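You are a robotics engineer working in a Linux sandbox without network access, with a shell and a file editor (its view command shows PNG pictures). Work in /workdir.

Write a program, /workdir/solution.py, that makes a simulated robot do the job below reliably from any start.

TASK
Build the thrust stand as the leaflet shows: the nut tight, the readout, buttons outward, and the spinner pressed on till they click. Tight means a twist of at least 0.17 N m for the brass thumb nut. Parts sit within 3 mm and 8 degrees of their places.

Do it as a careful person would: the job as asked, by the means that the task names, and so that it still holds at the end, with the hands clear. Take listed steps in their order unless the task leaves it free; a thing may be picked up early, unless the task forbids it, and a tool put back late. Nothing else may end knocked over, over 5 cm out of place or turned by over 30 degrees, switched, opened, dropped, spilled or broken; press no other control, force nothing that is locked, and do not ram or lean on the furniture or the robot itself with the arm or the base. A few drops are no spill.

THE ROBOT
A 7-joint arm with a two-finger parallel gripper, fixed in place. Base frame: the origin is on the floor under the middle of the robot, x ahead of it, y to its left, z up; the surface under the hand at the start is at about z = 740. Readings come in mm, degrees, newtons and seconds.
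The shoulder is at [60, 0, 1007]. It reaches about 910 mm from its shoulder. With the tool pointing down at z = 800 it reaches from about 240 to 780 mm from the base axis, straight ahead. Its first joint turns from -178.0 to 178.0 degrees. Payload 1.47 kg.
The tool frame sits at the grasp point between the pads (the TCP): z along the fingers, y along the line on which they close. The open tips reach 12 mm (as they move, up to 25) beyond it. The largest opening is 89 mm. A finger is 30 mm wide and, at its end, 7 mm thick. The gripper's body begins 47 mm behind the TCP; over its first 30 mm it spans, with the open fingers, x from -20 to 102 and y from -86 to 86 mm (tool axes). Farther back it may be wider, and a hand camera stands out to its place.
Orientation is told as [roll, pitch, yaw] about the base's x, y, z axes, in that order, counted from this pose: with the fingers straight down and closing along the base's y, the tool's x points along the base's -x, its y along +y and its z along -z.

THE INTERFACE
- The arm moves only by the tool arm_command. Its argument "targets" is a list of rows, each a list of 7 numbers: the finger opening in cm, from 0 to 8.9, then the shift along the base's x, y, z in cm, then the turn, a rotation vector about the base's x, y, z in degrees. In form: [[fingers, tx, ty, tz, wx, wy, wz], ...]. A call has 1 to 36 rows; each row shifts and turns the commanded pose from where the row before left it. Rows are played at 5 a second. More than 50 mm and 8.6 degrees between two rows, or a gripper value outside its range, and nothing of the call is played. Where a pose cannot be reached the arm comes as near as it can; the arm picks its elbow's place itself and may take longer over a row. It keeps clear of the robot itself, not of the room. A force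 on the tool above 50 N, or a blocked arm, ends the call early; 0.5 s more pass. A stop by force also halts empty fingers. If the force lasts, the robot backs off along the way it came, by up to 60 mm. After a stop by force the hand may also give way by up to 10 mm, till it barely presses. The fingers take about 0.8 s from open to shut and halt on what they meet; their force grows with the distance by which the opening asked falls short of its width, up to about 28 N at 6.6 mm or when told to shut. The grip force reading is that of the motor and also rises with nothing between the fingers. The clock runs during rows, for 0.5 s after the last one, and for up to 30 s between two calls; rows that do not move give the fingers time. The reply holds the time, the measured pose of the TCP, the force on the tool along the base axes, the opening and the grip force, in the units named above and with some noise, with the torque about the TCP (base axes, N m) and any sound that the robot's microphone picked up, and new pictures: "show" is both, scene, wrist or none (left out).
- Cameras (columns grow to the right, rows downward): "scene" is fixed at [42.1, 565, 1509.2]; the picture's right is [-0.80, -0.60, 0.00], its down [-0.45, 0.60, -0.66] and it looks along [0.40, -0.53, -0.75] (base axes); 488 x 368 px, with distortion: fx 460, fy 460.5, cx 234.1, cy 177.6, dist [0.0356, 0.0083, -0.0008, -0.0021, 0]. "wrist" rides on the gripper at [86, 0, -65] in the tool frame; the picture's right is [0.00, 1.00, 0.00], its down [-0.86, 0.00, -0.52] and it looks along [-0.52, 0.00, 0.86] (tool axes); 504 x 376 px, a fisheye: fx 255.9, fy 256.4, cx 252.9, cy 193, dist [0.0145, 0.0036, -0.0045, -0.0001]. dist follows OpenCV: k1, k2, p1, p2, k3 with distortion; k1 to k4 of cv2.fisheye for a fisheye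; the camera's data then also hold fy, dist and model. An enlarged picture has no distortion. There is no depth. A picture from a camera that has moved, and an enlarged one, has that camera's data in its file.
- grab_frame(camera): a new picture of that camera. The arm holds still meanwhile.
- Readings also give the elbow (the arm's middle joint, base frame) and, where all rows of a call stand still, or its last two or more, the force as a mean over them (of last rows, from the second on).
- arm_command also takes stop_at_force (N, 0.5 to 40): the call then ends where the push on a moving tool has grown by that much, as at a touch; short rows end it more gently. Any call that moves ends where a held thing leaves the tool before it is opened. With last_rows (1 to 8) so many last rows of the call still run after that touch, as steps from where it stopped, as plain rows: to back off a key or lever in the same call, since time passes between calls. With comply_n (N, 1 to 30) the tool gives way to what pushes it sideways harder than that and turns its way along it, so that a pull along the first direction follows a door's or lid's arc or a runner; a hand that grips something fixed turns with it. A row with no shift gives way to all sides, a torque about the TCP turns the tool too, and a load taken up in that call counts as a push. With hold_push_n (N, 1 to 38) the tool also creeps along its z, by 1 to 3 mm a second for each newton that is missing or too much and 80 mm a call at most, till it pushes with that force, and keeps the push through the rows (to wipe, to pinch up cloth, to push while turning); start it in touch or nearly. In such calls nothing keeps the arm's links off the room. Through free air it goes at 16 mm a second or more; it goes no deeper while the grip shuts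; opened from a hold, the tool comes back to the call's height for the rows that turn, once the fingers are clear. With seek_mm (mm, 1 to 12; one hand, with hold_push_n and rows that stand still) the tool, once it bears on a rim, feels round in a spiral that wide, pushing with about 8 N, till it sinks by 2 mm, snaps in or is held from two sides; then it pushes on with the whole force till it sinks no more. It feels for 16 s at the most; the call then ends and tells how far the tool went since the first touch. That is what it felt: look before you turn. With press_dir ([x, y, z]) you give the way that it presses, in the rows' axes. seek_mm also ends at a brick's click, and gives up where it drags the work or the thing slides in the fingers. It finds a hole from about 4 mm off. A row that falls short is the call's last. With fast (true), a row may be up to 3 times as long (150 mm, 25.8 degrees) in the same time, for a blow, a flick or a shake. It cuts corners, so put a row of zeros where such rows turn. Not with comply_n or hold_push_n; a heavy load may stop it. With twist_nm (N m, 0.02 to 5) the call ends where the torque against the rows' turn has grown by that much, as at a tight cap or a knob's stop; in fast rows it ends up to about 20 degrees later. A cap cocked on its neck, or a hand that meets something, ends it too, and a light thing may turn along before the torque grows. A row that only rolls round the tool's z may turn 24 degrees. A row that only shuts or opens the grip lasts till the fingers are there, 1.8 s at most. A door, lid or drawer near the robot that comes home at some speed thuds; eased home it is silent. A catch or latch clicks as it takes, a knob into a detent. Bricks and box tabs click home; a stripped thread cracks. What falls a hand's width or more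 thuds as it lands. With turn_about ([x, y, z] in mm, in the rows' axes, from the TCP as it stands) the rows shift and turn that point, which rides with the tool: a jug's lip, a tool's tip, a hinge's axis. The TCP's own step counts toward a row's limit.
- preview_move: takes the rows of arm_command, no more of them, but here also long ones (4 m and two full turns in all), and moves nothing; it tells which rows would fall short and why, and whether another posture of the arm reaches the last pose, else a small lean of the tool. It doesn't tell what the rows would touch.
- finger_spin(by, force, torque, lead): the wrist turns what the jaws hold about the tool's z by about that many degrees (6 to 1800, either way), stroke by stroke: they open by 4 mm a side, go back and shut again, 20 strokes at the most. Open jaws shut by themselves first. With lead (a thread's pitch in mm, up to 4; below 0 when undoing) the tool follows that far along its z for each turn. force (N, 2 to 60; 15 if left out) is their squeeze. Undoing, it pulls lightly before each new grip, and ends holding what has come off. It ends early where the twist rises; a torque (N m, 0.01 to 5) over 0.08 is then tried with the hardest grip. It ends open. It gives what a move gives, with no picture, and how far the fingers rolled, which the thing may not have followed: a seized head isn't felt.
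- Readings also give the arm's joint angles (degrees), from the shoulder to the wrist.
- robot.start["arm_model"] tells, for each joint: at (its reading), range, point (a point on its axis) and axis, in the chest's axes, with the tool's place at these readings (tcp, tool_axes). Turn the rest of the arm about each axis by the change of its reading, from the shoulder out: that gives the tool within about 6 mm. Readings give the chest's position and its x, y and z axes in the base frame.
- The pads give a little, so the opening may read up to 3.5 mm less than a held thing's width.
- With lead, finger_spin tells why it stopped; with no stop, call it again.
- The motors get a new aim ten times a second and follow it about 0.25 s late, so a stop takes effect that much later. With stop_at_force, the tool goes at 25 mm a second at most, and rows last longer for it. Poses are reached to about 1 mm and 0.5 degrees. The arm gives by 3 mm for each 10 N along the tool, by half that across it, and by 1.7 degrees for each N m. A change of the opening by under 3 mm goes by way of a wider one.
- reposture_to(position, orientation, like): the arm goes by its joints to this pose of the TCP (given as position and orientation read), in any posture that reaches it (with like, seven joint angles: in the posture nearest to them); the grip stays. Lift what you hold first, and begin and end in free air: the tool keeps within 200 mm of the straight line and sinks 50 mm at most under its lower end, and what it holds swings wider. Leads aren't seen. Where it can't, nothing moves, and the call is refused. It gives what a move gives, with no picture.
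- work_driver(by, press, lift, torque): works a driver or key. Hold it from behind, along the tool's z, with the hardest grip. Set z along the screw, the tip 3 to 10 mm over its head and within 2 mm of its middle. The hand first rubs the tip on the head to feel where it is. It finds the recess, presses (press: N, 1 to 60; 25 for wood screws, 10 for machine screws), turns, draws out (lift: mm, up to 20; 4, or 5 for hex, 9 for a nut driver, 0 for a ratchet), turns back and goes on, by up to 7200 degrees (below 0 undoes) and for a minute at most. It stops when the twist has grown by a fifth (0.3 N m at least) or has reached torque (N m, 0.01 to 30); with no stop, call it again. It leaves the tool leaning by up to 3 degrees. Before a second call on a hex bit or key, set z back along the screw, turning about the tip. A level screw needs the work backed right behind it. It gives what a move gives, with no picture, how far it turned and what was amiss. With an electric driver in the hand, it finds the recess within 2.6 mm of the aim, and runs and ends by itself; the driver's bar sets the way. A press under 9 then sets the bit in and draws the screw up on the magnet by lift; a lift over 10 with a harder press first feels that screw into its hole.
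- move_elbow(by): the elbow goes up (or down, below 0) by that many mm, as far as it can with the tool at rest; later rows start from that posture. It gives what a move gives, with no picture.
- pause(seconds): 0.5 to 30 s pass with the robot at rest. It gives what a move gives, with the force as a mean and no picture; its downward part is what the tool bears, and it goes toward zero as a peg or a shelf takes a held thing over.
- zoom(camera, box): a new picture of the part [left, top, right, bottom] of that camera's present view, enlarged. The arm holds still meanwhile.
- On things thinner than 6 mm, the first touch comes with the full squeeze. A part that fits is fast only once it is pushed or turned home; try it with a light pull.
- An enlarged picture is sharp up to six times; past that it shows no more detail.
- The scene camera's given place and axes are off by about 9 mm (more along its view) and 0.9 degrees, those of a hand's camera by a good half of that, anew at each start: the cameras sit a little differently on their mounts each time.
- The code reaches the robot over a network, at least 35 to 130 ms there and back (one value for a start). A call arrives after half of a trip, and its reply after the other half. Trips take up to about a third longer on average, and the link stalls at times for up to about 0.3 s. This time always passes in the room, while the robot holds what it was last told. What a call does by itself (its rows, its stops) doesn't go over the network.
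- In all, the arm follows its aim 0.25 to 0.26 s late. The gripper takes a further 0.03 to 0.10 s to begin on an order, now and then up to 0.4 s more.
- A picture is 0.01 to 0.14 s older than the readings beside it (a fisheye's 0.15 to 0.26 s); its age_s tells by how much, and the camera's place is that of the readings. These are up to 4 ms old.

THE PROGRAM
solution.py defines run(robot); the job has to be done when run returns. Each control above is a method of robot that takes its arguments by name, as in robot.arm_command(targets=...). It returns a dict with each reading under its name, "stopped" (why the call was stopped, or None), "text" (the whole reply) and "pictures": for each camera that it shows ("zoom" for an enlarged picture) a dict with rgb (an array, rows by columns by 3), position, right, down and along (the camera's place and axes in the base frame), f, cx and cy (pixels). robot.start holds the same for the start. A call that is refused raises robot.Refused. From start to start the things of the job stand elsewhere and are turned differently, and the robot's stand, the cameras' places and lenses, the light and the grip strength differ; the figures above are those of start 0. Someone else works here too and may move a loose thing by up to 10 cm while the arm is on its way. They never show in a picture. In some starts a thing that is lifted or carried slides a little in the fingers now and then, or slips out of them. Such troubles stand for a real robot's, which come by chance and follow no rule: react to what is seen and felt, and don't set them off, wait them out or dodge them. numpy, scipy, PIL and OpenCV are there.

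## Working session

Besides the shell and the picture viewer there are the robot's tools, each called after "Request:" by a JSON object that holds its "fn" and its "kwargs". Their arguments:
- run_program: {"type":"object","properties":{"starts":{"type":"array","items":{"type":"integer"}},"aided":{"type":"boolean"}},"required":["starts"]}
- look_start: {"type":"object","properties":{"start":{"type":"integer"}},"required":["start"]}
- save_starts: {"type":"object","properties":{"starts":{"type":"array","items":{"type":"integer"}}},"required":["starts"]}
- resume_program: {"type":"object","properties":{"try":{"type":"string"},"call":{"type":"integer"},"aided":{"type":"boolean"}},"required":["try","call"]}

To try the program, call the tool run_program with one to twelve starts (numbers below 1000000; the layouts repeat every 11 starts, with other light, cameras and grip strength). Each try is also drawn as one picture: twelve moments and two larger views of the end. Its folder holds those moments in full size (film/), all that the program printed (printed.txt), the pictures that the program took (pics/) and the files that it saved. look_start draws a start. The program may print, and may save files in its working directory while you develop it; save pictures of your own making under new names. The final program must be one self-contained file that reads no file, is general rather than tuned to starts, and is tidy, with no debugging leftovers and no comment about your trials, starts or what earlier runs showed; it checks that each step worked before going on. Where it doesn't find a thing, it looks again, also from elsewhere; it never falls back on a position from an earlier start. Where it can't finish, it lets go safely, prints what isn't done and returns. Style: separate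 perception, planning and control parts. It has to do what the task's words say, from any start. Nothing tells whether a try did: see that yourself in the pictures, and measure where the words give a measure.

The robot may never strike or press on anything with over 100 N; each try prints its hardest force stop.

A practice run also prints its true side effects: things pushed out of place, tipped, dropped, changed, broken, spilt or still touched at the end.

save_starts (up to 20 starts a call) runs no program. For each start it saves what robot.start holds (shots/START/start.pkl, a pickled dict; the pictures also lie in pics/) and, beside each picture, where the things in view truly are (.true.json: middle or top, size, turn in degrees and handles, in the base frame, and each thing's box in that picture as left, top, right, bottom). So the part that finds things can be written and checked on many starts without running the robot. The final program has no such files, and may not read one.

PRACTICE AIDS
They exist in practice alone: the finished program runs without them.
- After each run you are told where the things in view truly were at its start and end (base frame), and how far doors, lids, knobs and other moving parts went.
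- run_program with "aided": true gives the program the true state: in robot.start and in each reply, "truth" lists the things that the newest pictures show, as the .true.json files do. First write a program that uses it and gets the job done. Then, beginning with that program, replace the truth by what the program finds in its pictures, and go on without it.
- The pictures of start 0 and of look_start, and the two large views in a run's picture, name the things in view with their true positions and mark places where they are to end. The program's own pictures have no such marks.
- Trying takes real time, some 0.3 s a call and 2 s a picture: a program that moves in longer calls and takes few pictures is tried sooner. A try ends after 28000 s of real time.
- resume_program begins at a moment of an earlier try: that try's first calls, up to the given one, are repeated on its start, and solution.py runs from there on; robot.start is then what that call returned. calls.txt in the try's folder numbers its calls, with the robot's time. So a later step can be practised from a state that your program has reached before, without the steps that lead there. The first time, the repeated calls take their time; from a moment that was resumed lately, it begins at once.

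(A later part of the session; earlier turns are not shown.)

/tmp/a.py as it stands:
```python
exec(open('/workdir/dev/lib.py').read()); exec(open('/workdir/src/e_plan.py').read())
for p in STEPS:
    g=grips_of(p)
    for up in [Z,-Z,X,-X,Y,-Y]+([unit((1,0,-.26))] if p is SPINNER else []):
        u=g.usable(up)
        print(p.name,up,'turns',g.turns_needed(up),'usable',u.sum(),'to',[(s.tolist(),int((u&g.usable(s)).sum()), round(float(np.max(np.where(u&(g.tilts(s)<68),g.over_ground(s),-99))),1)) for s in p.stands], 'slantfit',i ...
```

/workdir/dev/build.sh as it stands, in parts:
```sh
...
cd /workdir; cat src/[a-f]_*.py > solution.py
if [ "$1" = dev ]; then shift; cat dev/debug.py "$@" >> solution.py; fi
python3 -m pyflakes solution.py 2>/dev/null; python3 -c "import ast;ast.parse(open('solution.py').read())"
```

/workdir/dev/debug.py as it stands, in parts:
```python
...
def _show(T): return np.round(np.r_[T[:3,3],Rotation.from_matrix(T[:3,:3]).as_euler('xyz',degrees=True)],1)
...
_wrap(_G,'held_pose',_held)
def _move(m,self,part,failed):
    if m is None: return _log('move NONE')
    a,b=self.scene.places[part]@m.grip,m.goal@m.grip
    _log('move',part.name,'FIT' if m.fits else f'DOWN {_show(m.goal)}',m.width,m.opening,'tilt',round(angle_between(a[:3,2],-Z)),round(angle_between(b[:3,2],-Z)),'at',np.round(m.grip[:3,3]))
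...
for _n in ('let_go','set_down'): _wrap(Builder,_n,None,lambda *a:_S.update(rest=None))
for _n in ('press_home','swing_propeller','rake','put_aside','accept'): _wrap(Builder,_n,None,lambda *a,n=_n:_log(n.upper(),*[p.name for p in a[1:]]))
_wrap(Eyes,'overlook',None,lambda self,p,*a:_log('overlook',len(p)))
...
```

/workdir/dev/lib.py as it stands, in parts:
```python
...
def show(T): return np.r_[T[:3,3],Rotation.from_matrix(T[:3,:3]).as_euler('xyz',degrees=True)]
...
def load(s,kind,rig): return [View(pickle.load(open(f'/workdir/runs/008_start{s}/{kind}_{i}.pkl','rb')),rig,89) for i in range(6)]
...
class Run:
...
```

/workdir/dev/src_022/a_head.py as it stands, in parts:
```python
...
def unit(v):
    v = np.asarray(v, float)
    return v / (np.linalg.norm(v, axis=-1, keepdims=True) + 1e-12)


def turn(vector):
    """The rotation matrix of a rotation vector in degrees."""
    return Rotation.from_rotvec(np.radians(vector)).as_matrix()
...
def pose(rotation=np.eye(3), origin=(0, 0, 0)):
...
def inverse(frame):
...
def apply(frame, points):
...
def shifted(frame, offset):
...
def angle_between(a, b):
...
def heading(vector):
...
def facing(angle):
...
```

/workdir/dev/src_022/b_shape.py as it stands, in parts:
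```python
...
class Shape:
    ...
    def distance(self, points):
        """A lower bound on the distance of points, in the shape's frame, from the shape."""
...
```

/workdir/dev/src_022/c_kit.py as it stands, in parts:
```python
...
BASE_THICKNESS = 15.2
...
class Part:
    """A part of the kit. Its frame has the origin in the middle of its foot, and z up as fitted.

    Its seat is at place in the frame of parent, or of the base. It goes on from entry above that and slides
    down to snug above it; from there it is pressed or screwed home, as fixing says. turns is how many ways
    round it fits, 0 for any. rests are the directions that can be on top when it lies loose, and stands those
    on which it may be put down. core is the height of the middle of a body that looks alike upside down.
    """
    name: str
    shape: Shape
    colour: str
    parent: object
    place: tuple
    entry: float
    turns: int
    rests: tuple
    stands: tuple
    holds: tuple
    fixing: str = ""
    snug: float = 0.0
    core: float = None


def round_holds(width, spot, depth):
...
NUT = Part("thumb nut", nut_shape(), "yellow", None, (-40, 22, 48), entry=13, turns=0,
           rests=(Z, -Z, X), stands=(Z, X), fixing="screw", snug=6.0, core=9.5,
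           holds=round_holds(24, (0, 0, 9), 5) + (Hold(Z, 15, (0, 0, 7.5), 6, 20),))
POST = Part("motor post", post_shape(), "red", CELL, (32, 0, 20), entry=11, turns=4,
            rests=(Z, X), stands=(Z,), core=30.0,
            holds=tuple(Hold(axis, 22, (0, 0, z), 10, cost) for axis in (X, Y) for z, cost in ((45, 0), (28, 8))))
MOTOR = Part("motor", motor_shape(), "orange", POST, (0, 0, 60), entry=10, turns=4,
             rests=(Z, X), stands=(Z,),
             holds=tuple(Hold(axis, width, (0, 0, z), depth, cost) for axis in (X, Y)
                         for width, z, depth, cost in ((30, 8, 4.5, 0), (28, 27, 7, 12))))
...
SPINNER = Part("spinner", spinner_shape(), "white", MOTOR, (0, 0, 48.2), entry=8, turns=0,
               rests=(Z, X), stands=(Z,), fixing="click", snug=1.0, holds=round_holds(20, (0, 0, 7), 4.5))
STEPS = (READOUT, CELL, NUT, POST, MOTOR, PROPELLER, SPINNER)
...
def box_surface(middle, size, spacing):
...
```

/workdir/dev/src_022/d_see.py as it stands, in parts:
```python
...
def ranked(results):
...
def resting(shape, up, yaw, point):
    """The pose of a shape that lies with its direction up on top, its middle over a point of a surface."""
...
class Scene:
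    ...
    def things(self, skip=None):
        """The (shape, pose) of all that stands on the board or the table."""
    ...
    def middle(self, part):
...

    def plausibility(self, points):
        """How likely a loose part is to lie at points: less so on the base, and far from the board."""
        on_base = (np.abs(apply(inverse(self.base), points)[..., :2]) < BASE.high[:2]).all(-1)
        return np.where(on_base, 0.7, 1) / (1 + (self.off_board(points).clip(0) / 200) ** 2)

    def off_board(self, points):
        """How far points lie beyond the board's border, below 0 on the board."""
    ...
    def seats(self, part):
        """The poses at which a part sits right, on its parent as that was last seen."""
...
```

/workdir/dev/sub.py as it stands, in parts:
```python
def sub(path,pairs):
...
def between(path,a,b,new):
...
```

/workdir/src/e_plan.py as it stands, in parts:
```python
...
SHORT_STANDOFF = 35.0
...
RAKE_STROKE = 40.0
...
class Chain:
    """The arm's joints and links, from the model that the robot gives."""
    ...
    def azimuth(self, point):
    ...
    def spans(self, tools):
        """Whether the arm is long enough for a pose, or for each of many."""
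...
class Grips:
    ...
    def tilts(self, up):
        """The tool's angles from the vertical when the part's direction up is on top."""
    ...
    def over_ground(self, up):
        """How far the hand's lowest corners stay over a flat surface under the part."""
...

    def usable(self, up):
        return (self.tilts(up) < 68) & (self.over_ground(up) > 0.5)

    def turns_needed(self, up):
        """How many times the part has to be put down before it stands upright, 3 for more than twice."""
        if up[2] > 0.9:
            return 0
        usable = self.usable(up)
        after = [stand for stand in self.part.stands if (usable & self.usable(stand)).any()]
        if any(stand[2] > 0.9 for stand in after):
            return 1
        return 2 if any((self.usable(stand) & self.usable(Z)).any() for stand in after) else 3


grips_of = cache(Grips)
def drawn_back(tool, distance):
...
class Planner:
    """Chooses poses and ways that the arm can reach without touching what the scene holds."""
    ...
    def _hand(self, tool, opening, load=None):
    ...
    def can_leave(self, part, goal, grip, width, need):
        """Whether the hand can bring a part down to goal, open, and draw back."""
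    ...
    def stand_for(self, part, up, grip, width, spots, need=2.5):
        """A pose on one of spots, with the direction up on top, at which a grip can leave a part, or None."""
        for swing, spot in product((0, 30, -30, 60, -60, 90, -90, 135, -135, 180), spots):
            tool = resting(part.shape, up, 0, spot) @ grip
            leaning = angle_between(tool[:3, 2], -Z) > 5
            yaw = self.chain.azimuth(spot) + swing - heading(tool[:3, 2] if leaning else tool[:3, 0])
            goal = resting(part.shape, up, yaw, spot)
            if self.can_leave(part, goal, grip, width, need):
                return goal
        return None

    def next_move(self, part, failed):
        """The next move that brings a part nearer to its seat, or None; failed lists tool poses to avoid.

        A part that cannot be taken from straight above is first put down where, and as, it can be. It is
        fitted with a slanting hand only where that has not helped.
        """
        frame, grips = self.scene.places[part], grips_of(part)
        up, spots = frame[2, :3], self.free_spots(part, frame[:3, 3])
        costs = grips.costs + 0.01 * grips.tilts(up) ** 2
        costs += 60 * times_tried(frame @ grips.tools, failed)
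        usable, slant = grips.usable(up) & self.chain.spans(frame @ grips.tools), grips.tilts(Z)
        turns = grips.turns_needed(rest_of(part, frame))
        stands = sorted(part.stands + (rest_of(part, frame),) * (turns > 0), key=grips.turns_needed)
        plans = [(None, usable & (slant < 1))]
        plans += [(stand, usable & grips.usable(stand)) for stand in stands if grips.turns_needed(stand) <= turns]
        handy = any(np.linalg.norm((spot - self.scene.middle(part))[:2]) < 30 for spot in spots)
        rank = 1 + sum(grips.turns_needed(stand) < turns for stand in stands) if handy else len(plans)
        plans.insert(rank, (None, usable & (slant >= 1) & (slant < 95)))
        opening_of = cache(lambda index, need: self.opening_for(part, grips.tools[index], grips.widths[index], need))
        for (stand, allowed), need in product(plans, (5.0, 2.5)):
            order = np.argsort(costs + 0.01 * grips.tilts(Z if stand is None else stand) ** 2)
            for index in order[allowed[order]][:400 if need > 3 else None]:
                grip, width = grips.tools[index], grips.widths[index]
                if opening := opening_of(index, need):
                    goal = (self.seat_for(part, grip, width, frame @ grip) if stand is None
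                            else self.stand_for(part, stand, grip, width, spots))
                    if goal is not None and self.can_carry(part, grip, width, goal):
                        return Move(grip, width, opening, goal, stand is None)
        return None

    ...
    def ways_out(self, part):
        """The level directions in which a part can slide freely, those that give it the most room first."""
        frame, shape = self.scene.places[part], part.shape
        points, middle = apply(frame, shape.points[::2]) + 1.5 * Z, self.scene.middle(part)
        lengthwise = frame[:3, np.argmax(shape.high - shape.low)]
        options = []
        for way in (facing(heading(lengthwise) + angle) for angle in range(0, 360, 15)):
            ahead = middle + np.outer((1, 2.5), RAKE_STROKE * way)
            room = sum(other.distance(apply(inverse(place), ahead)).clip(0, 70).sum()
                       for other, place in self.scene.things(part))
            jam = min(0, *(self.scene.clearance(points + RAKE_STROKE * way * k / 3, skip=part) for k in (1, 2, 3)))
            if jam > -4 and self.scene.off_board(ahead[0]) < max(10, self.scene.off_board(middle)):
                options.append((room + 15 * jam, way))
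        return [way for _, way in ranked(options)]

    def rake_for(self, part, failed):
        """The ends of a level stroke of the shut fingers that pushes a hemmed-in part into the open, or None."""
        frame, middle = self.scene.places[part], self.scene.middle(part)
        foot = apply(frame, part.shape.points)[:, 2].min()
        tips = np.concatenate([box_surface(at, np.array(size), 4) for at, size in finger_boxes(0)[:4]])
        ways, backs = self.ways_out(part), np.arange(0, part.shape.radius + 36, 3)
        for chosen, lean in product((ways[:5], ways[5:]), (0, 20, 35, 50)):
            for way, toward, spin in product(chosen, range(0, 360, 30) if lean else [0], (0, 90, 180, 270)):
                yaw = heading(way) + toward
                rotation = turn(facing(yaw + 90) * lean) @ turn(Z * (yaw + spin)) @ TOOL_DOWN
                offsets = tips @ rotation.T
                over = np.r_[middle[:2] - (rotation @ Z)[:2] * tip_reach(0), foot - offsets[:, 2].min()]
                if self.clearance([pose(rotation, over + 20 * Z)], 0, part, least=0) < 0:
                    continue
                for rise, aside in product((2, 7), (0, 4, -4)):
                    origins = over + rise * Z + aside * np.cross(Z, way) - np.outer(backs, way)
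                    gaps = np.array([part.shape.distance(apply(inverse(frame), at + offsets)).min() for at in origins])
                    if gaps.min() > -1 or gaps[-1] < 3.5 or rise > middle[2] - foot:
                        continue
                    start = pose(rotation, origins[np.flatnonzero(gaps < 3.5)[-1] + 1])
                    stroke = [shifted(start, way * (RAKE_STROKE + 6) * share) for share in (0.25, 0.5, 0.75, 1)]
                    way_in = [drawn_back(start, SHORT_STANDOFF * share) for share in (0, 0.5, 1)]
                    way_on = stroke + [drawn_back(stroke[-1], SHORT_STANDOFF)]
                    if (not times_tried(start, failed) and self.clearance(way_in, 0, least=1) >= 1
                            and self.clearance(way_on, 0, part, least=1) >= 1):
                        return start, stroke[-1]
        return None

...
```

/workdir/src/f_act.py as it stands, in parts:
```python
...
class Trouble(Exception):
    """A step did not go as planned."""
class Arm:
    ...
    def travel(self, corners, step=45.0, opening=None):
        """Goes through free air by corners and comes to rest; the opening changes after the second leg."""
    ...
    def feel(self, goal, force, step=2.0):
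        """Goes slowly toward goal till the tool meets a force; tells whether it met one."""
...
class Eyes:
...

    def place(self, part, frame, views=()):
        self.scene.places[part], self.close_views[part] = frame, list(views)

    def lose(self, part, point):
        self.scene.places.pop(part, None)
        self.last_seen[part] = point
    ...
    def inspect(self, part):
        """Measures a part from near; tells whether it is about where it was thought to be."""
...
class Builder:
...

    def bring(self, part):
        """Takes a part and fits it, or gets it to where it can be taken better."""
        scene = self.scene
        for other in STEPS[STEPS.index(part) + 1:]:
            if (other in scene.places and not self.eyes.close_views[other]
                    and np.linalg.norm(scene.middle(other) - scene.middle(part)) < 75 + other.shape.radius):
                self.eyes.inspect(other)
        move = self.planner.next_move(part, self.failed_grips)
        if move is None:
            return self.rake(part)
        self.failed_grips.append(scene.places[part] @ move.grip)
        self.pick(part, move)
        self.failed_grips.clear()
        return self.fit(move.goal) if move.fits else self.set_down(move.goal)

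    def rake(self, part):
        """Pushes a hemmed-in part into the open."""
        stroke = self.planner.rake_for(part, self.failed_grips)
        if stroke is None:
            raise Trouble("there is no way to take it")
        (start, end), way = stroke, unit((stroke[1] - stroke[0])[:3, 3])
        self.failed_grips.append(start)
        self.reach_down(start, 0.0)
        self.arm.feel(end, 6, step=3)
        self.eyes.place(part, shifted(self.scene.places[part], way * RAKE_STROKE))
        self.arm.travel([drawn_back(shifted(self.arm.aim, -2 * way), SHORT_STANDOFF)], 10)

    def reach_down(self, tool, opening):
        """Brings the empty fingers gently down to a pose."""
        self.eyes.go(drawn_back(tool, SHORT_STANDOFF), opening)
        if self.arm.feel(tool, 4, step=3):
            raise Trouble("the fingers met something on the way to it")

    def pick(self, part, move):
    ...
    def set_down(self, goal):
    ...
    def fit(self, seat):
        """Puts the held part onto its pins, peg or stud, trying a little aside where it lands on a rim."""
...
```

```bash
cd /workdir && cat > /tmp/e1.py <<'EOF'
exec(open('dev/sub.py').read())
sub('src/c_kit.py',[
('''    on which it may be put down. core is the height of the middle of a body that looks alike upside down.
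''','''    on which it may be put down, from as high as fall where the fingers meet the ground first. core is the
    height of the middle of a body that looks alike upside down.
'''),
("    core: float = None\n","    fall: float = 0.0\n    core: float = None\n"),
('fixing="screw", snug=6.0, core=9.5,','fixing="screw", snug=6.0, fall=15.0, core=9.5,'),
('''stands=(Z,), fixing="click", snug=1.0, holds=round_holds(20, (0, 0, 7), 4.5))''','''stands=(Z,), fixing="click", snug=1.0, fall=11.0,
               holds=round_holds(20, (0, 0, 7), 4.5))'''),
])
sub('src/e_plan.py',[
('''    def usable(self, up):
        return (self.tilts(up) < 68) & (self.over_ground(up) > 0.5)
''','''    def takes(self, up):
        """Which grips can take the part from a flat surface."""
        return (self.tilts(up) < 68) & (self.over_ground(up) > 0.5)

    def leaves(self, up):
        """Which grips can leave the part on a flat surface."""
        return (self.tilts(up) < 68) & (self.over_ground(up) > 0.5 - self.part.fall)
'''),
('''        usable = self.usable(up)
        after = [stand for stand in self.part.stands if (usable & self.usable(stand)).any()]
''','''        after = [stand for stand in self.part.stands if (self.takes(up) & self.leaves(stand)).any()]
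'''),
("any((self.usable(stand) & self.usable(Z)).any()","any((self.takes(stand) & self.leaves(Z)).any()"),
('''            goal = resting(part.shape, up, yaw, spot)
''','''            short = spot[2] + 0.5 - self._hand(tool, width)[0][:, 2].min()
            goal = resting(part.shape, up, yaw, spot + Z * np.clip(short, 0, part.fall))
'''),
('''    def next_move(self, part, failed):
        """The next move that brings a part nearer to its seat, or None; failed lists tool poses to avoid.

        A part that cannot be taken from straight above is first put down where, and as, it can be. It is
        fitted with a slanting hand only where that has not helped.
        """
''','''    def next_move(self, part, failed, is_due=True):
        """The next move that brings a part nearer to its seat, or None; failed lists tool poses to avoid.

        A part that is not due, or cannot be taken from straight above, is put down where, and as, it can be.
        It is fitted with a slanting hand only where that has not helped.
        """
'''),
("usable, slant = grips.usable(up) &","usable, slant = grips.takes(up) &"),
("        plans = [(None, usable & (slant < 1))]\n        plans += [(stand, usable & grips.usable(stand))","        plans = [(None, usable & is_due & (slant < 1))]\n        plans += [(stand, usable & grips.leaves(stand))"),
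("(None, usable & (slant >= 1) & (slant < 95))","(None, usable & is_due & (slant >= 1) & (slant < 95))"),
('''            order = np.argsort(costs + 0.01 * grips.tilts(Z if stand is None else stand) ** 2)
''','''            falls = 0 if stand is None else (-grips.over_ground(stand)).clip(0)
            order = np.argsort(costs + 0.01 * grips.tilts(Z if stand is None else stand) ** 2 + 5 * falls)
'''),
('''            ahead = middle + np.outer((1, 2.5), RAKE_STROKE * way)
            room = sum(other.distance(apply(inverse(place), ahead)).clip(0, 70).sum()
                       for other, place in self.scene.things(part))
''','''            ahead = middle + np.outer((0, 1, 2.5), RAKE_STROKE * way)
            gain = sum(other.distance(apply(inverse(place), ahead)).clip(0, 70) @ (-2, 1, 1)
                       for other, place in self.scene.things(part))
'''),
('''            if jam > -4 and self.scene.off_board(ahead[0]) < max(10, self.scene.off_board(middle)):
                options.append((room + 15 * jam, way))
''','''            if gain > 0 and jam > -4 and self.scene.off_board(ahead[1]) < max(10, self.scene.off_board(middle)):
                options.append((gain + 15 * jam, way))
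'''),
("for rise, aside in product((2, 7), (0, 4, -4)):","for rise, aside in product(rises, (0, 4, -4)):"),
(" or gaps[-1] < 3.5 or rise > middle[2] - foot:"," or gaps[-1] < 3.5:"),
("        tips = np.concatenate([box_surface(at,","        rises = [rise for rise in (2, 7, BASE_THICKNESS + 1.3) if rise < 1.7 * (middle[2] - foot)]\n        tips = np.concatenate([box_surface(at,"),
])
between('src/f_act.py','    def bring(self, part):','    def reach_down(','''    def bring(self, part):
        """Takes a part and fits it, gets it to where it can be taken better, or clears the room around it."""
        scene, planner = self.scene, self.planner
        for other in scene.neighbours(part):
            if not self.eyes.close_views[other]:
                self.eyes.inspect(other)
        if move := planner.next_move(part, self.failed_grips):
            return self.carry_out(part, move)
        if stroke := planner.rake_for(part, self.failed_grips):
            return self.rake(part, *stroke)
        for other in scene.neighbours(part):
            if self.eyes.inspect(other) and (move := planner.next_move(other, self.failed_grips, is_due=False)):
                return self.carry_out(other, move)
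        raise Trouble("there is no way to take it")

    def carry_out(self, part, move):
        self.failed_grips.append(self.scene.places[part] @ move.grip)
        self.pick(part, move)
        self.failed_grips.clear()
        return self.fit(move.goal) if move.fits else self.set_down(move.goal)

    def rake(self, part, start, end):
        """Pushes a hemmed-in part into the open."""
        way = unit((end - start)[:3, 3])
        self.failed_grips.append(start)
        self.reach_down(start, 0.0)
        self.arm.feel(end, 6, step=3)
        self.eyes.place(part, shifted(self.scene.places[part], way * RAKE_STROKE))
        self.arm.travel([drawn_back(shifted(self.arm.aim, -2 * way), SHORT_STANDOFF)], 10)

''')
sub('src/d_see.py',[
('''    def plausibility(self, points):''','''    def neighbours(self, part):
        """The parts of later steps that lie near a part, the nearest first."""
        gaps = [(other.shape.radius - np.linalg.norm(self.middle(other) - self.middle(part)), other)
                for other in STEPS[STEPS.index(part) + 1:] if other in self.places]
        return [other for gap, other in ranked(gaps) if gap > -75]

    def plausibility(self, points):'''),
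])
sub('dev/debug.py',[("def _move(m,self,part,failed):","def _move(m,self,part,failed,is_due=True):"),("*[p.name for p in a[1:]]","*[p.name if hasattr(p,'name') else _show(p) for p in a[1:]]")])
EOF
python3 /tmp/e1.py; sed -i 's/g.usable(up)/g.takes(up)/; s/g.usable(s)/g.leaves(s)/' /tmp/a.py; OMP_NUM_THREADS=1 python3 /tmp/a.py | grep -E "^(thumb|spinner)"
cat > /tmp/b.py <<'EOF'
exec(open('/workdir/dev/lib.py').read()); exec(open('/workdir/src/e_plan.py').read())
def rep(pl,part,due=True):
    t=time.time(); m=pl.next_move(part,[],due); T=pl.scene.places[part]
    if m: print(part.name,'FIT' if m.fits else 'DOWN',show(m.goal),m.width,m.opening,m.grip[:3,3],'tilts',round(angle_between((T@m.grip)[:3,2],-Z)),round(angle_between((m.goal@m.grip)[:3,2],-Z)),'%.0fs'%(time.time()-t))
    else:
        st=pl.rake_for(part,[]); print(part.name,'rake',st and (st[0][:3,3],unit((st[1]-st[0])[:3,3]),angle_between(st[0][:3,2],-Z)),'%.0fs'%(time.time()-t),[o.name for o in pl.scene.neighbours(part)])
    return m
R=Run('022_start26'); sc=R.scene(537)
chain=Chain(pickle.load(open(f'/workdir/shots/4/start.pkl','rb'))); pl=Planner(chain,sc)
for k in range(3):
    m=rep(pl,NUT); sc.places[NUT]=shifted(m.goal,-Z*(apply(m.goal,NUT.shape.points)[:,2].min()-747.9))
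T=sc.places[SPINNER]; print(show(T))
for p in STEPS[2:6]: sc.places[p]=sc.seats(p)[0]; sc.fitted.append(p)
sc.places[SPINNER]=shifted(T,(30,100,0))
for k in range(2):
    m=rep(pl,SPINNER); sc.places[SPINNER]=shifted(m.goal,-Z*(apply(m.goal,SPINNER.shape.points)[:,2].min()-747.9))
R=Run('022_start22'); chain=Chain(pickle.load(open(f'/workdir/shots/0/start.pkl','rb')))
for i in (327,349,452):
    sc=R.scene(i); pl=Planner(chain,sc); rep(pl,POST); rep(pl,MOTOR,False)
del sc.places[MOTOR]; rep(pl,POST)
EOF
OMP_NUM_THREADS=1 timeout 500 python3 /tmp/b.py
```

```text
thumb nut [0. 0. 1.] turns 0 usable 828 to [([0.0, 0.0, 1.0], 828, 5.5), ([1.0, 0.0, 0.0], 33, -1.0)] slantfit 828
thumb nut [-0. -0. -1.] turns 2 usable 240 to [([0.0, 0.0, 1.0], 0, -99.0), ([1.0, 0.0, 0.0], 1, -12.6)] slantfit 0
thumb nut [1. 0. 0.] turns 1 usable 468 to [([0.0, 0.0, 1.0], 28, -0.7), ([1.0, 0.0, 0.0], 468, 8.3)] slantfit 362
thumb nut [-1. -0. -0.] turns 1 usable 468 to [([0.0, 0.0, 1.0], 28, -0.7), ([1.0, 0.0, 0.0], 0, -99.0)] slantfit 362
thumb nut [0. 1. 0.] turns 1 usable 468 to [([0.0, 0.0, 1.0], 28, -0.7), ([1.0, 0.0, 0.0], 30, -0.4)] slantfit 362
thumb nut [-0. -1. -0.] turns 1 usable 468 to [([0.0, 0.0, 1.0], 28, -0.7), ([1.0, 0.0, 0.0], 30, -0.4)] slantfit 362
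spinner [0. 0. 1.] turns 0 usable 588 to [([0.0, 0.0, 1.0], 588, 4.0)] slantfit 588
spinner [-0. -0. -1.] turns 3 usable 2244 to [([0.0, 0.0, 1.0], 0, -99.0)] slantfit 0
spinner [1. 0. 0.] turns 1 usable 188 to [([0.0, 0.0, 1.0], 9, -3.8)] slantfit 109
spinner [-1. -0. -0.] turns 1 usable 188 to [([0.0, 0.0, 1.0], 9, -3.8)] slantfit 109
spinner [0. 1. 0.] turns 1 usable 188 to [([0.0, 0.0, 1.0], 9, -3.8)] slantfit 109
spinner [-0. -1. -0.] turns 1 usable 188 to [([0.0, 0.0, 1.0], 9, -3.8)] slantfit 109
spinner [ 0.97  0.   -0.25] turns 1 usable 232 to [([0.0, 0.0, 1.0], 2, -8.2)] slantfit 76
thumb nut DOWN [633.69 311.11 772.8  -90.95 -90.     0.  ] 24 42.0 [ -1.06   0.   -14.58] tilts 23 68 2s
thumb nut DOWN [ 625.01  235.74  759.67 -157.34  -90.      0.  ] 24 42.0 [19.88 -0.    9.  ] tilts 0 0 50s
thumb nut DOWN [ 625.01  235.74  759.67 -157.34  -90.      0.  ] 24 42.0 [19.88 -0.    9.  ] tilts 0 0 59s
[485.36 358.28 758.79 161.59 -80.92   3.2 ]
spinner DOWN [393.99 452.3  757.87  90.   -87.11 164.98] 20 38.0 [20.28 -0.    4.33] tilts 3 8 1s
spinner DOWN [ 397.19  464.24  756.38    0.      0.   -155.99] 20 38.0 [20.28 -0.   15.4 ] tilts 23 68 1s
motor post rake (array([386.38, 157.87, 805.14]), array([ 0.02, -1.  ,  0.  ]), 0.00011459347208369784) 2s ['motor']
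motor DOWN [ 481.75  338.66  747.83    0.      0.   -141.2 ] 28 46.0 [-6.    0.   44.73] tilts 0 0 2s
motor post rake (array([408.  , 105.73, 788.54]), array([-0.79, -0.62,  0.  ]), 0.00011459347208369784) 3s ['motor']
motor DOWN [481.75 338.66 747.83   0.     0.   128.8 ] 28 41.0 [ 0.    6.   46.23] tilts 0 0 2s
motor post rake None 2s ['motor']
motor DOWN [ 481.75  338.66  747.83    0.      0.   -141.2 ] 28 37.0 [-4.68  0.   48.17] tilts 15 15 5s
motor post rake (array([406.43, 108.76, 789.48]), array([-0.94,  0.34,  0.  ]), 20.00000000031485) 12s []
```

```bash
cd /workdir && cat > /tmp/e1.py <<'EOF'
exec(open('dev/sub.py').read())
sub('src/e_plan.py',[
('''        """A pose on one of spots, with the direction up on top, at which a grip can leave a part, or None."""
''','''        """A pose on one of spots, with the direction up on top, at which a grip can leave a part, or None.

        The grips that can set the part upright from there have to be in reach.
        """
        grips = grips_of(part)
        onward = grips.tools[grips.takes(up) & grips.leaves(Z)]
'''),
('''            if self.can_leave(part, goal, grip, width, need):
                return goal
''','''            is_in_reach = not len(onward) or self.chain.spans(shifted(goal, 15 * facing(self.chain.azimuth(spot))) @ onward).any()
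            if is_in_reach and self.can_leave(part, goal, grip, width, need):
                return goal
'''),
])
sub('src/f_act.py',[
('''    def place(self, part, frame, views=()):
''','''    def place(self, part, frame, views=()):
        """Notes a part's pose; a round part that lies is counted as lying with its x on top."""
        if part.turns == 0 and abs(frame[2, 2]) < 0.9:
            frame = frame @ pose(turn(Z * heading(frame[2, :3])))
''')])
EOF
python3 /tmp/e1.py; cat > /tmp/c.py <<'EOF'
src=open('/tmp/b.py').read().split("R=Run")[0]; exec(src)
R=Run('022_start26'); sc=R.scene(537)
chain=Chain(pickle.load(open(f'/workdir/shots/4/start.pkl','rb'))); pl=Planner(chain,sc)
import cProfile,pstats
for k in range(3):
    pr=cProfile.Profile(); pr.enable(); m=rep(pl,NUT); pr.disable(); sc.places[NUT]=shifted(m.goal,-Z*(apply(m.goal,NUT.shape.points)[:,2].min()-747.9))
    if k==1: pstats.Stats(pr).sort_stats('cumtime').print_stats(12)
T=sc.places[SPINNER]; T=T@pose(turn(Z*heading(T[2,:3])))
for p in STEPS[2:6]: sc.places[p]=sc.seats(p)[0]; sc.fitted.append(p)
sc.places[SPINNER]=shifted(T,(30,100,0))
for k in range(2):
    m=rep(pl,SPINNER); sc.places[SPINNER]=shifted(m.goal,-Z*(apply(m.goal,SPINNER.shape.points)[:,2].min()-747.9))
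EOF
OMP_NUM_THREADS=1 timeout 500 python3 /tmp/c.py
```

```text
thumb nut DOWN [462.67  28.75 772.8  123.18 -90.     0.  ] 24 42.0 [ -1.06   0.   -14.58] tilts 23 68 3s
thumb nut DOWN [466.77  22.47 755.13   0.     0.   123.18] 24 42.0 [18.36 -0.   16.61] tilts 23 68 1s
         190098 function calls (190089 primitive calls) in 1.229 seconds

   Ordered by: cumulative time
   List reduced from 244 to 12 due to restriction <12>

   ncalls  tottime  percall  cumtime  percall filename:lineno(function)
        1    0.000    0.000    1.229    1.229 <string>:2(rep)
        1    0.003    0.003    1.227    1.227 <string>:327(next_move)
       35    0.241    0.007    0.462    0.013 <string>:133(over_ground)
       24    0.001    0.000    0.431    0.018 <string>:186(clearance)
       10    0.000    0.000    0.385    0.039 <string>:151(turns_needed)
       36    0.000    0.000    0.366    0.010 {built-in method builtins.all}
        1    0.002    0.002    0.271    0.271 <string>:309(stand_for)
       18    0.001    0.000    0.250    0.014 <string>:147(leaves)
       33    0.018    0.001    0.232    0.007 <string>:53(solve)
        1    0.008    0.008    0.224    0.224 <string>:293(free_spots)
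       16    0.001    0.000    0.216    0.014 <string>:143(takes)
       13    0.000    0.000    0.212    0.016 <string>:276(can_leave)


thumb nut FIT [504.95 300.54 795.87  -0.    -0.    88.95] 24 42.0 [ 0.    0.   28.88] tilts 0 0 1s
spinner DOWN [395.91 451.95 757.87 -95.99 -90.     0.  ] 20 38.0 [20.28 -0.    4.33] tilts 1 8 1s
spinner DOWN [ 397.19  464.24  756.38    0.      0.   -155.99] 20 38.0 [20.28 -0.   15.4 ] tilts 23 68 1s
```

```bash
cd /workdir && python3 - <<'EOF'
exec(open('dev/sub.py').read())
sub('src/e_plan.py',[('''            is_in_reach = not len(onward) or self.chain.spans(shifted(goal, 15 * facing(self.chain.azimuth(spot))) @ onward).any()
''','''            is_in_reach = not len(onward) or self.chain.spans(goal @ onward).any()
''')])
EOF
grep -n "TEST DROP" runs/022_start30/log.txt; awk '/ACCEPT motor post/{f=1} f' runs/022_start30/log.txt | cut -c1-200 | head -120
```

```text
22:[ 228   157 #80] TROUBLE TEST DROP go fit
87:[ 948   604 #243] TROUBLE TEST DROP go fit
143:[1356   946 #407] TROUBLE TEST DROP go fit
[ 910   574 #229] ACCEPT motor post
[ 922   584 #235] inspect motor [332.5 204.7 748.2  -0.    0.   37.1] [0.66 0.64] [232, 235] 
[ 924   584 #235] move motor FIT 30 48.0 tilt 0 0 at [ 0.  0. 28.]
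[ 930   590 #238]  confirm True [332.6 204.7 748.2  -0.    0.   37.4] [0.66 0.64 0.62]
[ 933   594 #239]    feel False err [ 1.12 -0.39  0.27] F [-0.2, 1.4, -0.7] w 48.3 
[ 935   596 #240]    shut 29.9 24.8 [-0.9, -0.6, -0.3] [ 39.  -1.  -3. 156.  -1.  25.  90.]
[ 948   604 #243]    shut 0.4 20.0 [-0.4, 0.2, -0.4] [ 36.  -7. -20. 133.  -3.  53.  16.]
[ 948   604 #243] TROUBLE TEST DROP go fit
[ 963   616 #251] inspect motor post [ 462.4  111.1  796.5   -0.     0.  -179.1] [0.62 0.65] [248, 251] [0.39 0.22 0.   0.09]
[ 978   625 #257] inspect motor FAILED [462.3 111.  855.8   0.    0.   91.6] 0.09 [254, 257]
[ 978   625 #257] overlook 4
[1001   640 #267]  sight motor 0.35 [ 434.2   76.7  777.1 -173.2  -90.   146.9] 261
[1019   655 #273] inspect motor [435.1  78.2 779.6 173.7 -87.8 160.9] [0.51 0.55] [270, 273] 
[1024   655 #273] move motor DOWN [513.4 352.  763.2  37.8 -90.    0. ] 28 37.0 tilt 2 0 at [19.  0. 33.]
[1039   671 #277]  confirm True [435.1  78.3 779.5 177.3 -87.9 157.3] [0.53 0.55 0.53]
[1042   675 #278]    feel False err [-1.44  0.35  1.16] F [-0.3, -1.8, -0.3] w 37.0 
[1045   676 #279]    shut 28.0 25.3 [-0.6, 0.4, 0.1] [ 37.  -4. -22. 154.  -6.  28.  45.]
[1061   687 #284]  held  284 0.51 0.49 shift [-0.15  0.01  0.21] turn [-0.05  1.36  0.19]
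[1068   692 #286]    feel True  F [-0.3, 0.4, -0.4] w 28.0 
[1083   703 #294] inspect motor [ 512.5  351.5  763.7 -179.2  -86.5 -143. ] [0.61 0.48] [291, 294] 
[1085   703 #294] move motor DOWN [ 411.2  354.8  748.2    0.     0.  -104.7] 28 46.0 tilt 64 30 at [15.  0. 41.]
[1098   717 #299]  confirm True [ 512.5  351.5  763.5 -180.   -86.6 -142.3] [0.61 0.48 0.56]
[1101   721 #300]    feel False err [0.42 0.27 1.11] F [0.5, 0.6, 0.7] w 45.8 
[1103   723 #301]    shut 30.2 24.7 [-1.2, 0.3, 2.5] [ 28.  48.  10. 141.   1. -72.  -8.]
[1106   726 #303] TROUBLE the fingers did not close on it bring advance
[1124   744 #312] inspect motor post [ 462.7  111.   796.     0.    -0.  -179. ] [0.67 0.69] [308, 312] [ 0.41 -0.3   0.    0.21]
[1135   753 #318] inspect motor [ 512.3  352.1  763.9  179.   -86.6 -140.6] [0.49 0.66] [315, 318] 
[1137   753 #318] move motor DOWN [ 411.2  354.8  748.2    0.     0.  -104.7] 28 46.0 tilt 63 30 at [15.  0. 41.]
[1144   761 #321]  confirm True [ 512.3  352.   763.7  176.9  -86.6 -138.4] [0.49 0.66 0.55]
[1147   765 #322]    feel False err [-0.09  1.04 -0.78] F [-0.7, -0.6, 0.5] w 45.9 
[1149   766 #323]    shut 30.1 24.9 [-0.2, -0.7, 0.0] [ 16.  50.  22. 141.   0. -72. -19.]
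[1152   770 #325] TROUBLE the fingers did not close on it bring advance
[1167   786 #332] twisted [ 92.6 -14.  -64.7  98.8 -14.1  99.3  -6.4]
[1168   788 #333] REPOSTURE [ 16.8 -14.9  -0.5 110.5  -0.1  84.3   0. ]
[1175   794 #336] inspect motor post [ 462.4  111.   795.8    0.    -0.  -179.2] [0.69 0.71] [330, 336] [ 0.49 -0.48  0.    0.07]
[1185   803 #342] inspect motor [ 512.5  351.9  763.7  178.4  -86.6 -140.1] [0.5  0.64] [339, 342] 
[1187   803 #342] move motor DOWN [ 411.2  354.8  748.2    0.     0.  -104.7] 28 46.0 tilt 63 30 at [15.  0. 41.]
[1194   810 #345]  confirm True [ 512.5  351.8  763.6  178.3  -86.7 -139.9] [0.5  0.64 0.58]
[1197   814 #346]    feel False err [-0.59 -0.12 -0.25] F [0.0, 0.1, -0.4] w 46.2 
[1199   816 #347]    shut 29.7 24.3 [-0.4, -0.2, -0.2] [ 48.  48. -11. 142.  -2. -72.   9.]
[1218   830 #353]  held  353 0.41 0.38 shift [ 0.14 -0.03  0.37] turn [-0.49 -0.52 -0.34]
[1224   835 #355]    feel True  F [-0.3, 0.2, -0.7] w 29.7 
[1232   844 #359] twisted [ 74.1 -41.1 -30.4 136.   -6.6  54.1 152.9]
[1235   848 #360] REPOSTURE [ 43.5 -14.9  -0.5 110.5  -0.4  84.3   0.3]
[1248   860 #366] inspect motor [ 410.9  353.7  748.2    0.     0.  -103.2] [0.66 0.63] [363, 366] 
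[1249   860 #366] move motor FIT 30 48.0 tilt 0 0 at [ 0.  0. 28.]
[1258   869 #369]  confirm True [ 410.9  353.6  748.2   -0.     0.  -103. ] [0.67 0.61 0.65]
[1262   873 #370]    feel False err [1.33 0.69 0.67] F [-0.2, 0.8, 0.5] w 48.4 
[1264   875 #371]    shut 30.0 24.7 [0.1, -0.9, -0.2] [  10.   28.   36.  121.  -26.   39. -104.]
[1284   886 #376]  base [440.2 135.5 748.2   0.   -0.  -89.6] [-0.07 -0.08] 0.57
[1286   886 #377]  held  377 0.55 0.58 shift [-0.   -0.06  0.39] turn [-0.02 -0.23 -0.18]
[1289   889 #378]    start off [-0.16 -0.01 14.29] [-12.  -6.  27. 134.   3.  51.  12.]
[1294   892 #379]    feel True  F [-1.0, -0.5, -0.3] w 30.0 off [-0.16  0.49  0.29]
[1309   904 #387] inspect motor [462.8 111.5 855.8  -0.   -0.   91.2] [0.67 0.61] [384, 387] [0.66 0.02 0.   0.41]
[1309   904 #387] ACCEPT motor
[1321   913 #393] inspect propeller [530.6 -44.4 752.3   0.    0.  105.4] [0.7  0.65] [390, 393] 
[1332   923 #399] inspect spinner [446.6 -17.4 748.2   0.    0.    0.3] [0.72 0.72] [396, 399] 
[1333   923 #399] move propeller FIT 14.8 32.8 tilt 0 0 at [ 0.  0. 27.]
[1342   933 #402]  confirm True [530.4 -44.5 752.2   0.    0.  105.4] [0.67 0.64 0.7 ]
[1345   937 #403]    feel False err [ 0.92  0.1  -1.23] F [0.9, -0.9, -0.1] w 32.8 
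[1347   938 #404]    shut 15.0 24.8 [0.6, 1.2, -0.4] [ -31.   21.   25.  127.  -15.   35. -100.]
[1355   944 #406]    note  thud [-27.5, -8.3, 34.0, 127.4, 5.0, 59.4, -91.8] 29.1 [484.6, 56.8, 949.9]
[1356   946 #407]    shut 0.1 19.6 [-0.4, -0.1, 1.5] [-28.  -8.  34. 127.   5.  60. -92.]
[1356   946 #407] TROUBLE TEST DROP go fit
[1370   957 #415] inspect motor [462.6 111.5 855.8   0.   -0.   91.2] [0.66 0.64] [412, 415] [ 0.56 -0.04  0.    0.32]
[1370   957 #415] overlook 4
[1373   961 #417] twisted [-37.8  -7.6  46.3  98.8   8.   98.2  12.6]
[1375   963 #418] REPOSTURE [ 13.8 -14.9   0.8 110.6   0.1  84.3   0.1]
[1392   973 #427]  sight propeller 0.68 [509.8  -4.1 749.3   0.   -0.   92.6] 421
[1407   985 #433] inspect propeller [509.8  -4.2 748.2  -0.    0.   92.7] [0.61 0.72] [430, 433] 
[1408   985 #433] move propeller FIT 14.8 32.8 tilt 0 0 at [ 0.  0. 27.]
[1414   990 #436]  confirm True [509.8  -4.1 748.2  -0.    0.   92.7] [0.62 0.72 0.73]
[1417   994 #437]    feel False err [0.16 1.21 0.07] F [0.1, -0.5, 1.1] w 32.5 
[1419   996 #438]    shut 14.8 24.8 [-0.1, -1.0, 0.6] [ 24.  17. -24. 133.  13.  32.  77.]
[1431  1004 #443]  base [440.5 135.4 748.2   0.   -0.  -89.6] [ 0.29 -0.13] 0.45
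[1433  1004 #444]  held  444 0.55 0.52 shift [-0.03 -0.18 -0.63] turn [0.09 0.57 0.23]
[1436  1006 #445]    start off [ 0.19 -0.21 22.94] [ 32.  -9. -16. 131.  -2.  58. 106.]
[1443  1010 #446]    feel True  F [0.0, 0.2, 1.1] w 14.8 off [0.15 0.2  0.85]
[1458  1022 #454] inspect propeller [463.  111.3 894.4  -0.    0.   90.6] [0.66 0.56] [451, 454] [0.43 0.94 0.   0.14]
[1458  1022 #454] ACCEPT propeller
[1472  1033 #460] inspect spinner [446.8 -17.6 748.2   0.    0.    0.3] [0.72 0.74] [457, 460] 
[1474  1033 #460] move spinner FIT 20 38.0 tilt 0 0 at [ 3. -5. 27.]
[1482  1040 #463]  confirm True [446.6 -17.7 748.2   0.   -0.    0.1] [0.7  0.75 0.71]
[1485  1044 #464]    feel False err [ 0.79 -0.65  0.25] F [0.0, 0.1, 0.0] w 37.9 
[1487  1046 #465]    shut 19.9 25.3 [0.0, 0.4, 0.0] [ 28.   8. -30. 146.   9.  27.  49.]
[1501  1054 #470]  base [440.3 135.  748.2  -0.   -0.  -89.6] [-0.22 -0.45] 0.47
[1504  1054 #471]  held  471 0.7 0.65 shift [ 0.   -0.26 -0.76] turn [-0.   -0.09 -0.  ]
[1507  1056 #472]    start off [-0.09  0.07 12.11] [ 35.  -8. -20. 129.  -3.  58.  47.]
[1512  1059 #473]    feel True  F [-1.2, 0.3, 1.0] w 19.1 off [0.61 0.17 0.01]
[1528  1071 #481] inspect spinner [462.6 111.7 905.5  -0.   -0.   29.5] [0.69 0.68] [478, 481] [0.12 1.57 0.   0.  ]
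[1528  1071 #481] PRESS_HOME spinner
[1535  1079 #484]    feel False err [ 0.45 -0.57  0.43] F [0.5, -0.3, -0.1] w 0.2 
[1538  1081 #485]    feel True  F [0.2, -0.1, 1.2] w 0.2 
[1544  1084 #486]    note  snap [35.1, -9.6, -19.1, 129.6, -3.4, 57.9, 2.5] 0.2 [467.4, 111.6, 952.8]
[1547  1085 #487]    push (33.0, 10)  F [0.9, 0.7, 3.2] w 0.2 
[1562  1096 #494] inspect spinner [462.4 111.8 904.6  -0.   -0.   30. ] [0.67 0.69] [491, 494] [0.35 0.61 0.   0.  ]
[1562  1096 #494] ACCEPT spinner
[1574  1105 #500] inspect propeller [462.5 111.5 893.6  -0.    0.   90.4] [0.62 0.53] [497, 500] [0.17 0.11 0.   0.06]
```

```bash
cd /workdir && grep -E "TROUBLE|move|inspect|RAKE|ACCEPT|sight|note|PRESS|PUT" runs/022_start34/log.txt | cut -c1-180
```

```text
[ 112    90 #59]  sight propeller 0.59 [611.9  -1.8 749.6  -0.    0.  103. ] 6
[ 114    90 #59]  sight motor post 0.64 [639.8 425.  745.4  -0.   -0.   44.6] 6
[ 127    90 #59]  sight readout 0.59 [432.  430.4 766.9 180.    0.  -76.4] 6
[ 135    90 #59]  sight motor 0.47 [688.  -63.4 747.6  -0.    0.   29.2] 6
[ 136    90 #59]  sight thumb nut 0.59 [720.5 300.4 741.3   0.   -0.    0.6] 6
[ 168    90 #59]  sight load cell 0.42 [ 411.2  134.1  746.7    1.5    6.8 -134. ] 6
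[ 177    90 #59]  sight spinner 0.32 [ 564.2 -114.8  736.4   -0.    -0.    -0.5] 6
[ 205   128 #65] inspect readout [432.3 430.5 768.7 180.   -0.  -77.5] [0.6  0.65] [62, 65] 
[ 206   128 #65] move readout DOWN [463.2 373.7 767.2  90.    0.  163.4] 60 78.0 tilt 60 30 at [ 0.  8. -5.]
[ 228   152 #72]    note  thud [38.9, 7.8, 4.9, 137.7, -6.5, 0.4, 118.6] 74.4 [451.3, 387.5, 890.1]
[ 229   154 #73] TROUBLE TEST DROP go set_down
[ 260   172 #88]  sight readout 0.69 [ 481.9  391.1  769.1 -180.    -0.  -142. ] 79
[ 280   188 #94] inspect readout [ 482.   391.3  768.7  180.    -0.  -142.2] [0.58 0.81] [91, 94] 
[ 281   188 #94] move readout DOWN [463.2 373.7 767.2  90.    0.  163.4] 60 78.0 tilt 60 30 at [ 0.  8. -5.]
[ 306   213 #101]    note stopped in row 13: the held thing left the tool; the commanded pose is now the measured on None [41.8, 20.0, 0.5, 125.9, -12.4, 16.4, 146.9] 0.0 [468.6, 3
[ 306   213 #101] TROUBLE stopped in row 13: the held thing left the tool; the commanded pose is now the measured one _dropping go
[ 366   231 #116]  sight load cell 0.27 [ 433.1  151.5  754.6   14.1   22.1 -129.8] 107
[ 374   231 #116]  sight readout 0.7 [489.  405.9 769.2 180.    0.   19. ] 107
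[ 411   269 #122] inspect readout [489.1 405.5 768.7 180.    0.   19.1] [0.74 0.82] [119, 122] 
[ 412   269 #122] move readout DOWN [466.2 383.5 768.7 180.   -0.   43.4] 38 56.0 tilt 0 0 at [ 0.  0. -7.]
[ 473   312 #142] inspect readout [ 466.3  384.3  768.7 -180.     0.    43.4] [0.8  0.61] [139, 142] 
[ 474   312 #142] move readout DOWN [463.2 373.7 767.2  90.    0.  163.4] 60 78.0 tilt 60 30 at [ 0.  8. -5.]
[ 551   358 #163] inspect readout [462.7 375.3 767.2 -90.    0.  -16.3] [0.76 0.78] [160, 163] 
[ 552   358 #163] move readout DOWN [466.2 383.5 748.2   0.    0.  -76.6] 60 78.0 tilt 22 68 at [  0. -13.  23.]
[ 610   398 #183] inspect readout [466.8 383.3 748.2  -0.    0.  -76.5] [0.74 0.82] [180, 183] 
[ 611   398 #183] move readout FIT 38 56.0 tilt 0 0 at [ 0.  0. 29.]
[ 659   424 #198]    note  snap [56.7, 21.5, -32.0, 124.6, 17.0, 38.8, 105.3] 38.0 [496.6, 202.9, 793.0]
[ 680   438 #207] inspect readout [495.5 202.8 765.9  -0.   -0.  -91.7] [0.83 0.82] [204, 207] [0.3  0.26 0.   0.26]
[ 680   438 #207] ACCEPT readout
[ 697   447 #213] inspect load cell [ 414.7  133.1  747.5   10.1    9.6 -134.9] [0.65 0.75] [210, 213] 
[ 699   447 #213] move load cell FIT 22 40.0 tilt 14 0 at [-24.   0.  30.]
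[ 766   492 #233] inspect load cell [550.8 188.6 776.    0.   -0.  -92. ] [0.76 0.74] [230, 233] [ 0.19 -0.16  0.    0.06]
[ 766   492 #233] ACCEPT load cell
[ 785   508 #240] inspect thumb nut [720.9 300.1 740.2   0.   -0.    0.7] [0.66 0.64] [237, 240] 
[ 787   508 #240] move thumb nut DOWN [446.2 384.3 748.2  -0.    0.   44.9] 24 37.0 tilt 8 7 at [-3.  0. 29.]
[ 838   548 #260] inspect thumb nut [445.7 385.1 748.2   0.    0.   44.7] [0.69 0.7 ] [257, 260] 
[ 839   548 #260] move thumb nut FIT 24 42.0 tilt 0 0 at [ 0.  0. 29.]
[ 860   565 #268] TROUBLE TEST DROP go fit
[ 876   577 #276] inspect load cell [550.7 188.9 775.7  -0.   -0.  -92. ] [0.71 0.69] [273, 276] [ 0.36 -0.41  0.    0.11]
[ 894   589 #286]  sight thumb nut 0.68 [494.5 308.6 748.2  -0.    0.    0.5] 280
[ 906   598 #292] inspect thumb nut [494.3 309.  748.2  -0.   -0.    0.4] [0.72 0.67] [289, 292] 
[ 907   598 #292] move thumb nut FIT 24 42.0 tilt 0 0 at [ 0.  0. 29.]
[ 927   617 #299]    note stopped in row 11: the held thing left the tool; the commanded pose is now the measured on None [26.0, 20.3, -1.8, 109.3, 0.7, 50.2, -5.5] 0.0 [552.6, 223
[ 927   617 #299] TROUBLE stopped in row 11: the held thing left the tool; the commanded pose is now the measured one _dropping go
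[ 940   629 #307] inspect load cell [550.5 188.7 775.5  -0.   -0.  -92. ] [0.65 0.64] [304, 307] [ 0.26 -0.69  0.    0.08]
[ 967   646 #316] inspect thumb nut FAILED [551.7 220.5 796.2  -0.    0.  -61.9] 0.13 [310, 313, 316]
[ 988   662 #326]  sight thumb nut 0.58 [536.1 258.8 764.9   0.   -0.   -0.2] 320
[1001   674 #332] inspect thumb nut [536.  259.1 763.4   0.   -0.   -0.1] [0.66 0.53] [329, 332] 
[1002   674 #332] move thumb nut FIT 24 42.0 tilt 0 0 at [ 0.  0. 30.]
[1058   718 #355] inspect thumb nut [552.2 220.4 801.9  -0.    0.  -62.2] [0.7 0.7] [352, 355] [0.04 5.75 0.   0.  ]
[1260   866 #360]    note the twist at the wrist rose to the torque asked for None [33.9, 24.2, -10.7, 110.2, 6.3, 46.7, 65.6] 35.6 [552.8, 221.2, 824.0]
[1275   879 #368] inspect thumb nut [552.1 220.5 795.7  -0.    0.  -62. ] [0.69 0.61] [365, 368] [ 0.23 -0.49  0.    0.  ]
[1275   879 #368] ACCEPT thumb nut
[1285   888 #374] inspect load cell [550.7 188.5 776.    0.    0.  -92. ] [0.67 0.64] [371, 374] [ 0.45 -0.2   0.    0.03]
[1300   901 #380] inspect motor post [639.4 423.9 748.2   0.    0.   45.8] [0.64 0.71] [377, 380] 
[1302   901 #380] move motor post DOWN [466.2 383.5 748.2   0.    0.   43.4] 22 40.0 tilt 7 7 at [-2.  0. 60.]
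[1323   921 #388] TROUBLE TEST DROP go set_down
[1323   921 #388] PUT_ASIDE
[1350   943 #402] inspect motor post [466.8 385.3 748.2   0.    0.   44. ] [0.71 0.68] [399, 402] 
[1351   943 #402] move motor post FIT 22 40.0 tilt 0 0 at [ 0.  0. 60.]
[1399   982 #423] inspect motor post [549.1 156.5 795.3  -0.    0.   -2.2] [0.73 0.62] [420, 423] [ 0.45 -0.66  0.    0.19]
[1399   982 #423] ACCEPT motor post
[1413   991 #429] inspect motor [687.  -63.2 748.2  -0.    0.   29.4] [0.7  0.63] [426, 429] 
[1426  1001 #435] inspect propeller [611.3  -1.9 751.6  -0.   -0.  103. ] [0.68 0.66] [432, 435] 
[1427  1001 #435] move motor FIT 30 48.0 tilt 0 0 at [ 0.  0. 28.]
[1451  1020 #442]    note  thud [17.6, -0.5, -11.8, 132.0, -0.3, 48.2, 35.3] 43.7 [493.1, 43.4, 885.0]
[1453  1022 #443] TROUBLE TEST DROP go fit
[1466  1033 #451] inspect motor post [549.2 156.4 795.9   0.   -0.   -2.5] [0.66 0.7 ] [448, 451] [ 0.4  -0.02  0.    0.42]
[1494  1048 #464]  sight motor 0.42 [ 490.5   39.5  760.9 -139.6  -90.   107.3] 455
[1513  1064 #470] inspect motor [ 490.6   39.3  763.2 -179.3  -87.   148.2] [0.56 0.48] [467, 470] 
[1515  1064 #470] move motor DOWN [ 466.2  383.5  748.2    0.     0.  -166.6] 30 48.0 tilt 26 68 at [16.  0. 26.]
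[1575  1112 #491] inspect motor [ 465.5  383.5  748.2   -0.    -0.  -166.7] [0.63 0.61] [488, 491] 
[1575  1112 #491] move motor FIT 30 48.0 tilt 0 0 at [ 0.  0. 28.]
[1630  1152 #513] inspect motor [548.8 156.3 855.8   0.   -0.  177.6] [0.66 0.68] [510, 513] [ 0.35 -0.09  0.    0.05]
[1630  1152 #513] ACCEPT motor
[1641  1161 #519] inspect propeller [611.4  -2.2 751.8  -0.    0.  103. ] [0.62 0.71] [516, 519] 
[1642  1161 #519] move propeller FIT 14.8 32.8 tilt 0 0 at [ 0.  0. 27.]
[1696  1203 #541] inspect propeller [548.9 156.3 893.5   0.    0.   87.9] [0.67 0.61] [538, 541] [ 0.09 -0.04  0.    0.08]
[1696  1203 #541] ACCEPT propeller
[1708  1213 #547] inspect spinner [ 563.  -114.4  740.2    0.     0.    -1.1] [0.74 0.7 ] [544, 547] 
[1711  1213 #547] move spinner FIT 20 38.0 tilt 0 0 at [ 0.  0. 27.]
[1733  1234 #554]    note  thud [-17.9, 9.1, 35.5, 109.5, -6.0, 63.3, -14.9] 33.8 [547.9, 135.4, 957.2]
[1735  1235 #555] TROUBLE TEST DROP go fit
[1748  1247 #563] inspect propeller [549.2 155.9 893.9   0.    0.   87.8] [0.56 0.66] [560, 563] [0.55 0.33 0.   0.19]
[1765  1258 #573]  sight spinner 0.67 [559.3 -12.5 748.2   0.   -0.   -0.2] 567
[1778  1270 #579] inspect spinner [559.4 -12.6 748.2  -0.    0.    0.9] [0.73 0.75] [576, 579] 
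[1779  1270 #579] move spinner FIT 20 38.0 tilt 0 0 at [ 0.  0. 27.]
[1832  1311 #601] inspect spinner [549.1 156.5 905.4   0.   -0.  -92.4] [0.72 0.75] [598, 601] [0.27 1.39 0.   0.  ]
[1832  1311 #601] PRESS_HOME spinner
[1848  1323 #606]    note  snap [-15.5, 11.0, 35.4, 108.5, -7.6, 61.0, 5.4] 0.0 [556.1, 156.2, 953.1]
[1867  1335 #614] inspect spinner [549.4 156.5 904.4   0.    0.  -92.3] [0.69 0.73] [611, 614] [0.63 0.32 0.   0.  ]
[1867  1335 #614] ACCEPT spinner
[1880  1344 #620] inspect propeller [548.9 154.9 892.7  -0.   -0.   88. ] [0.58 0.53] [617, 620] [ 1.44 -0.85  0.    0.05]
```

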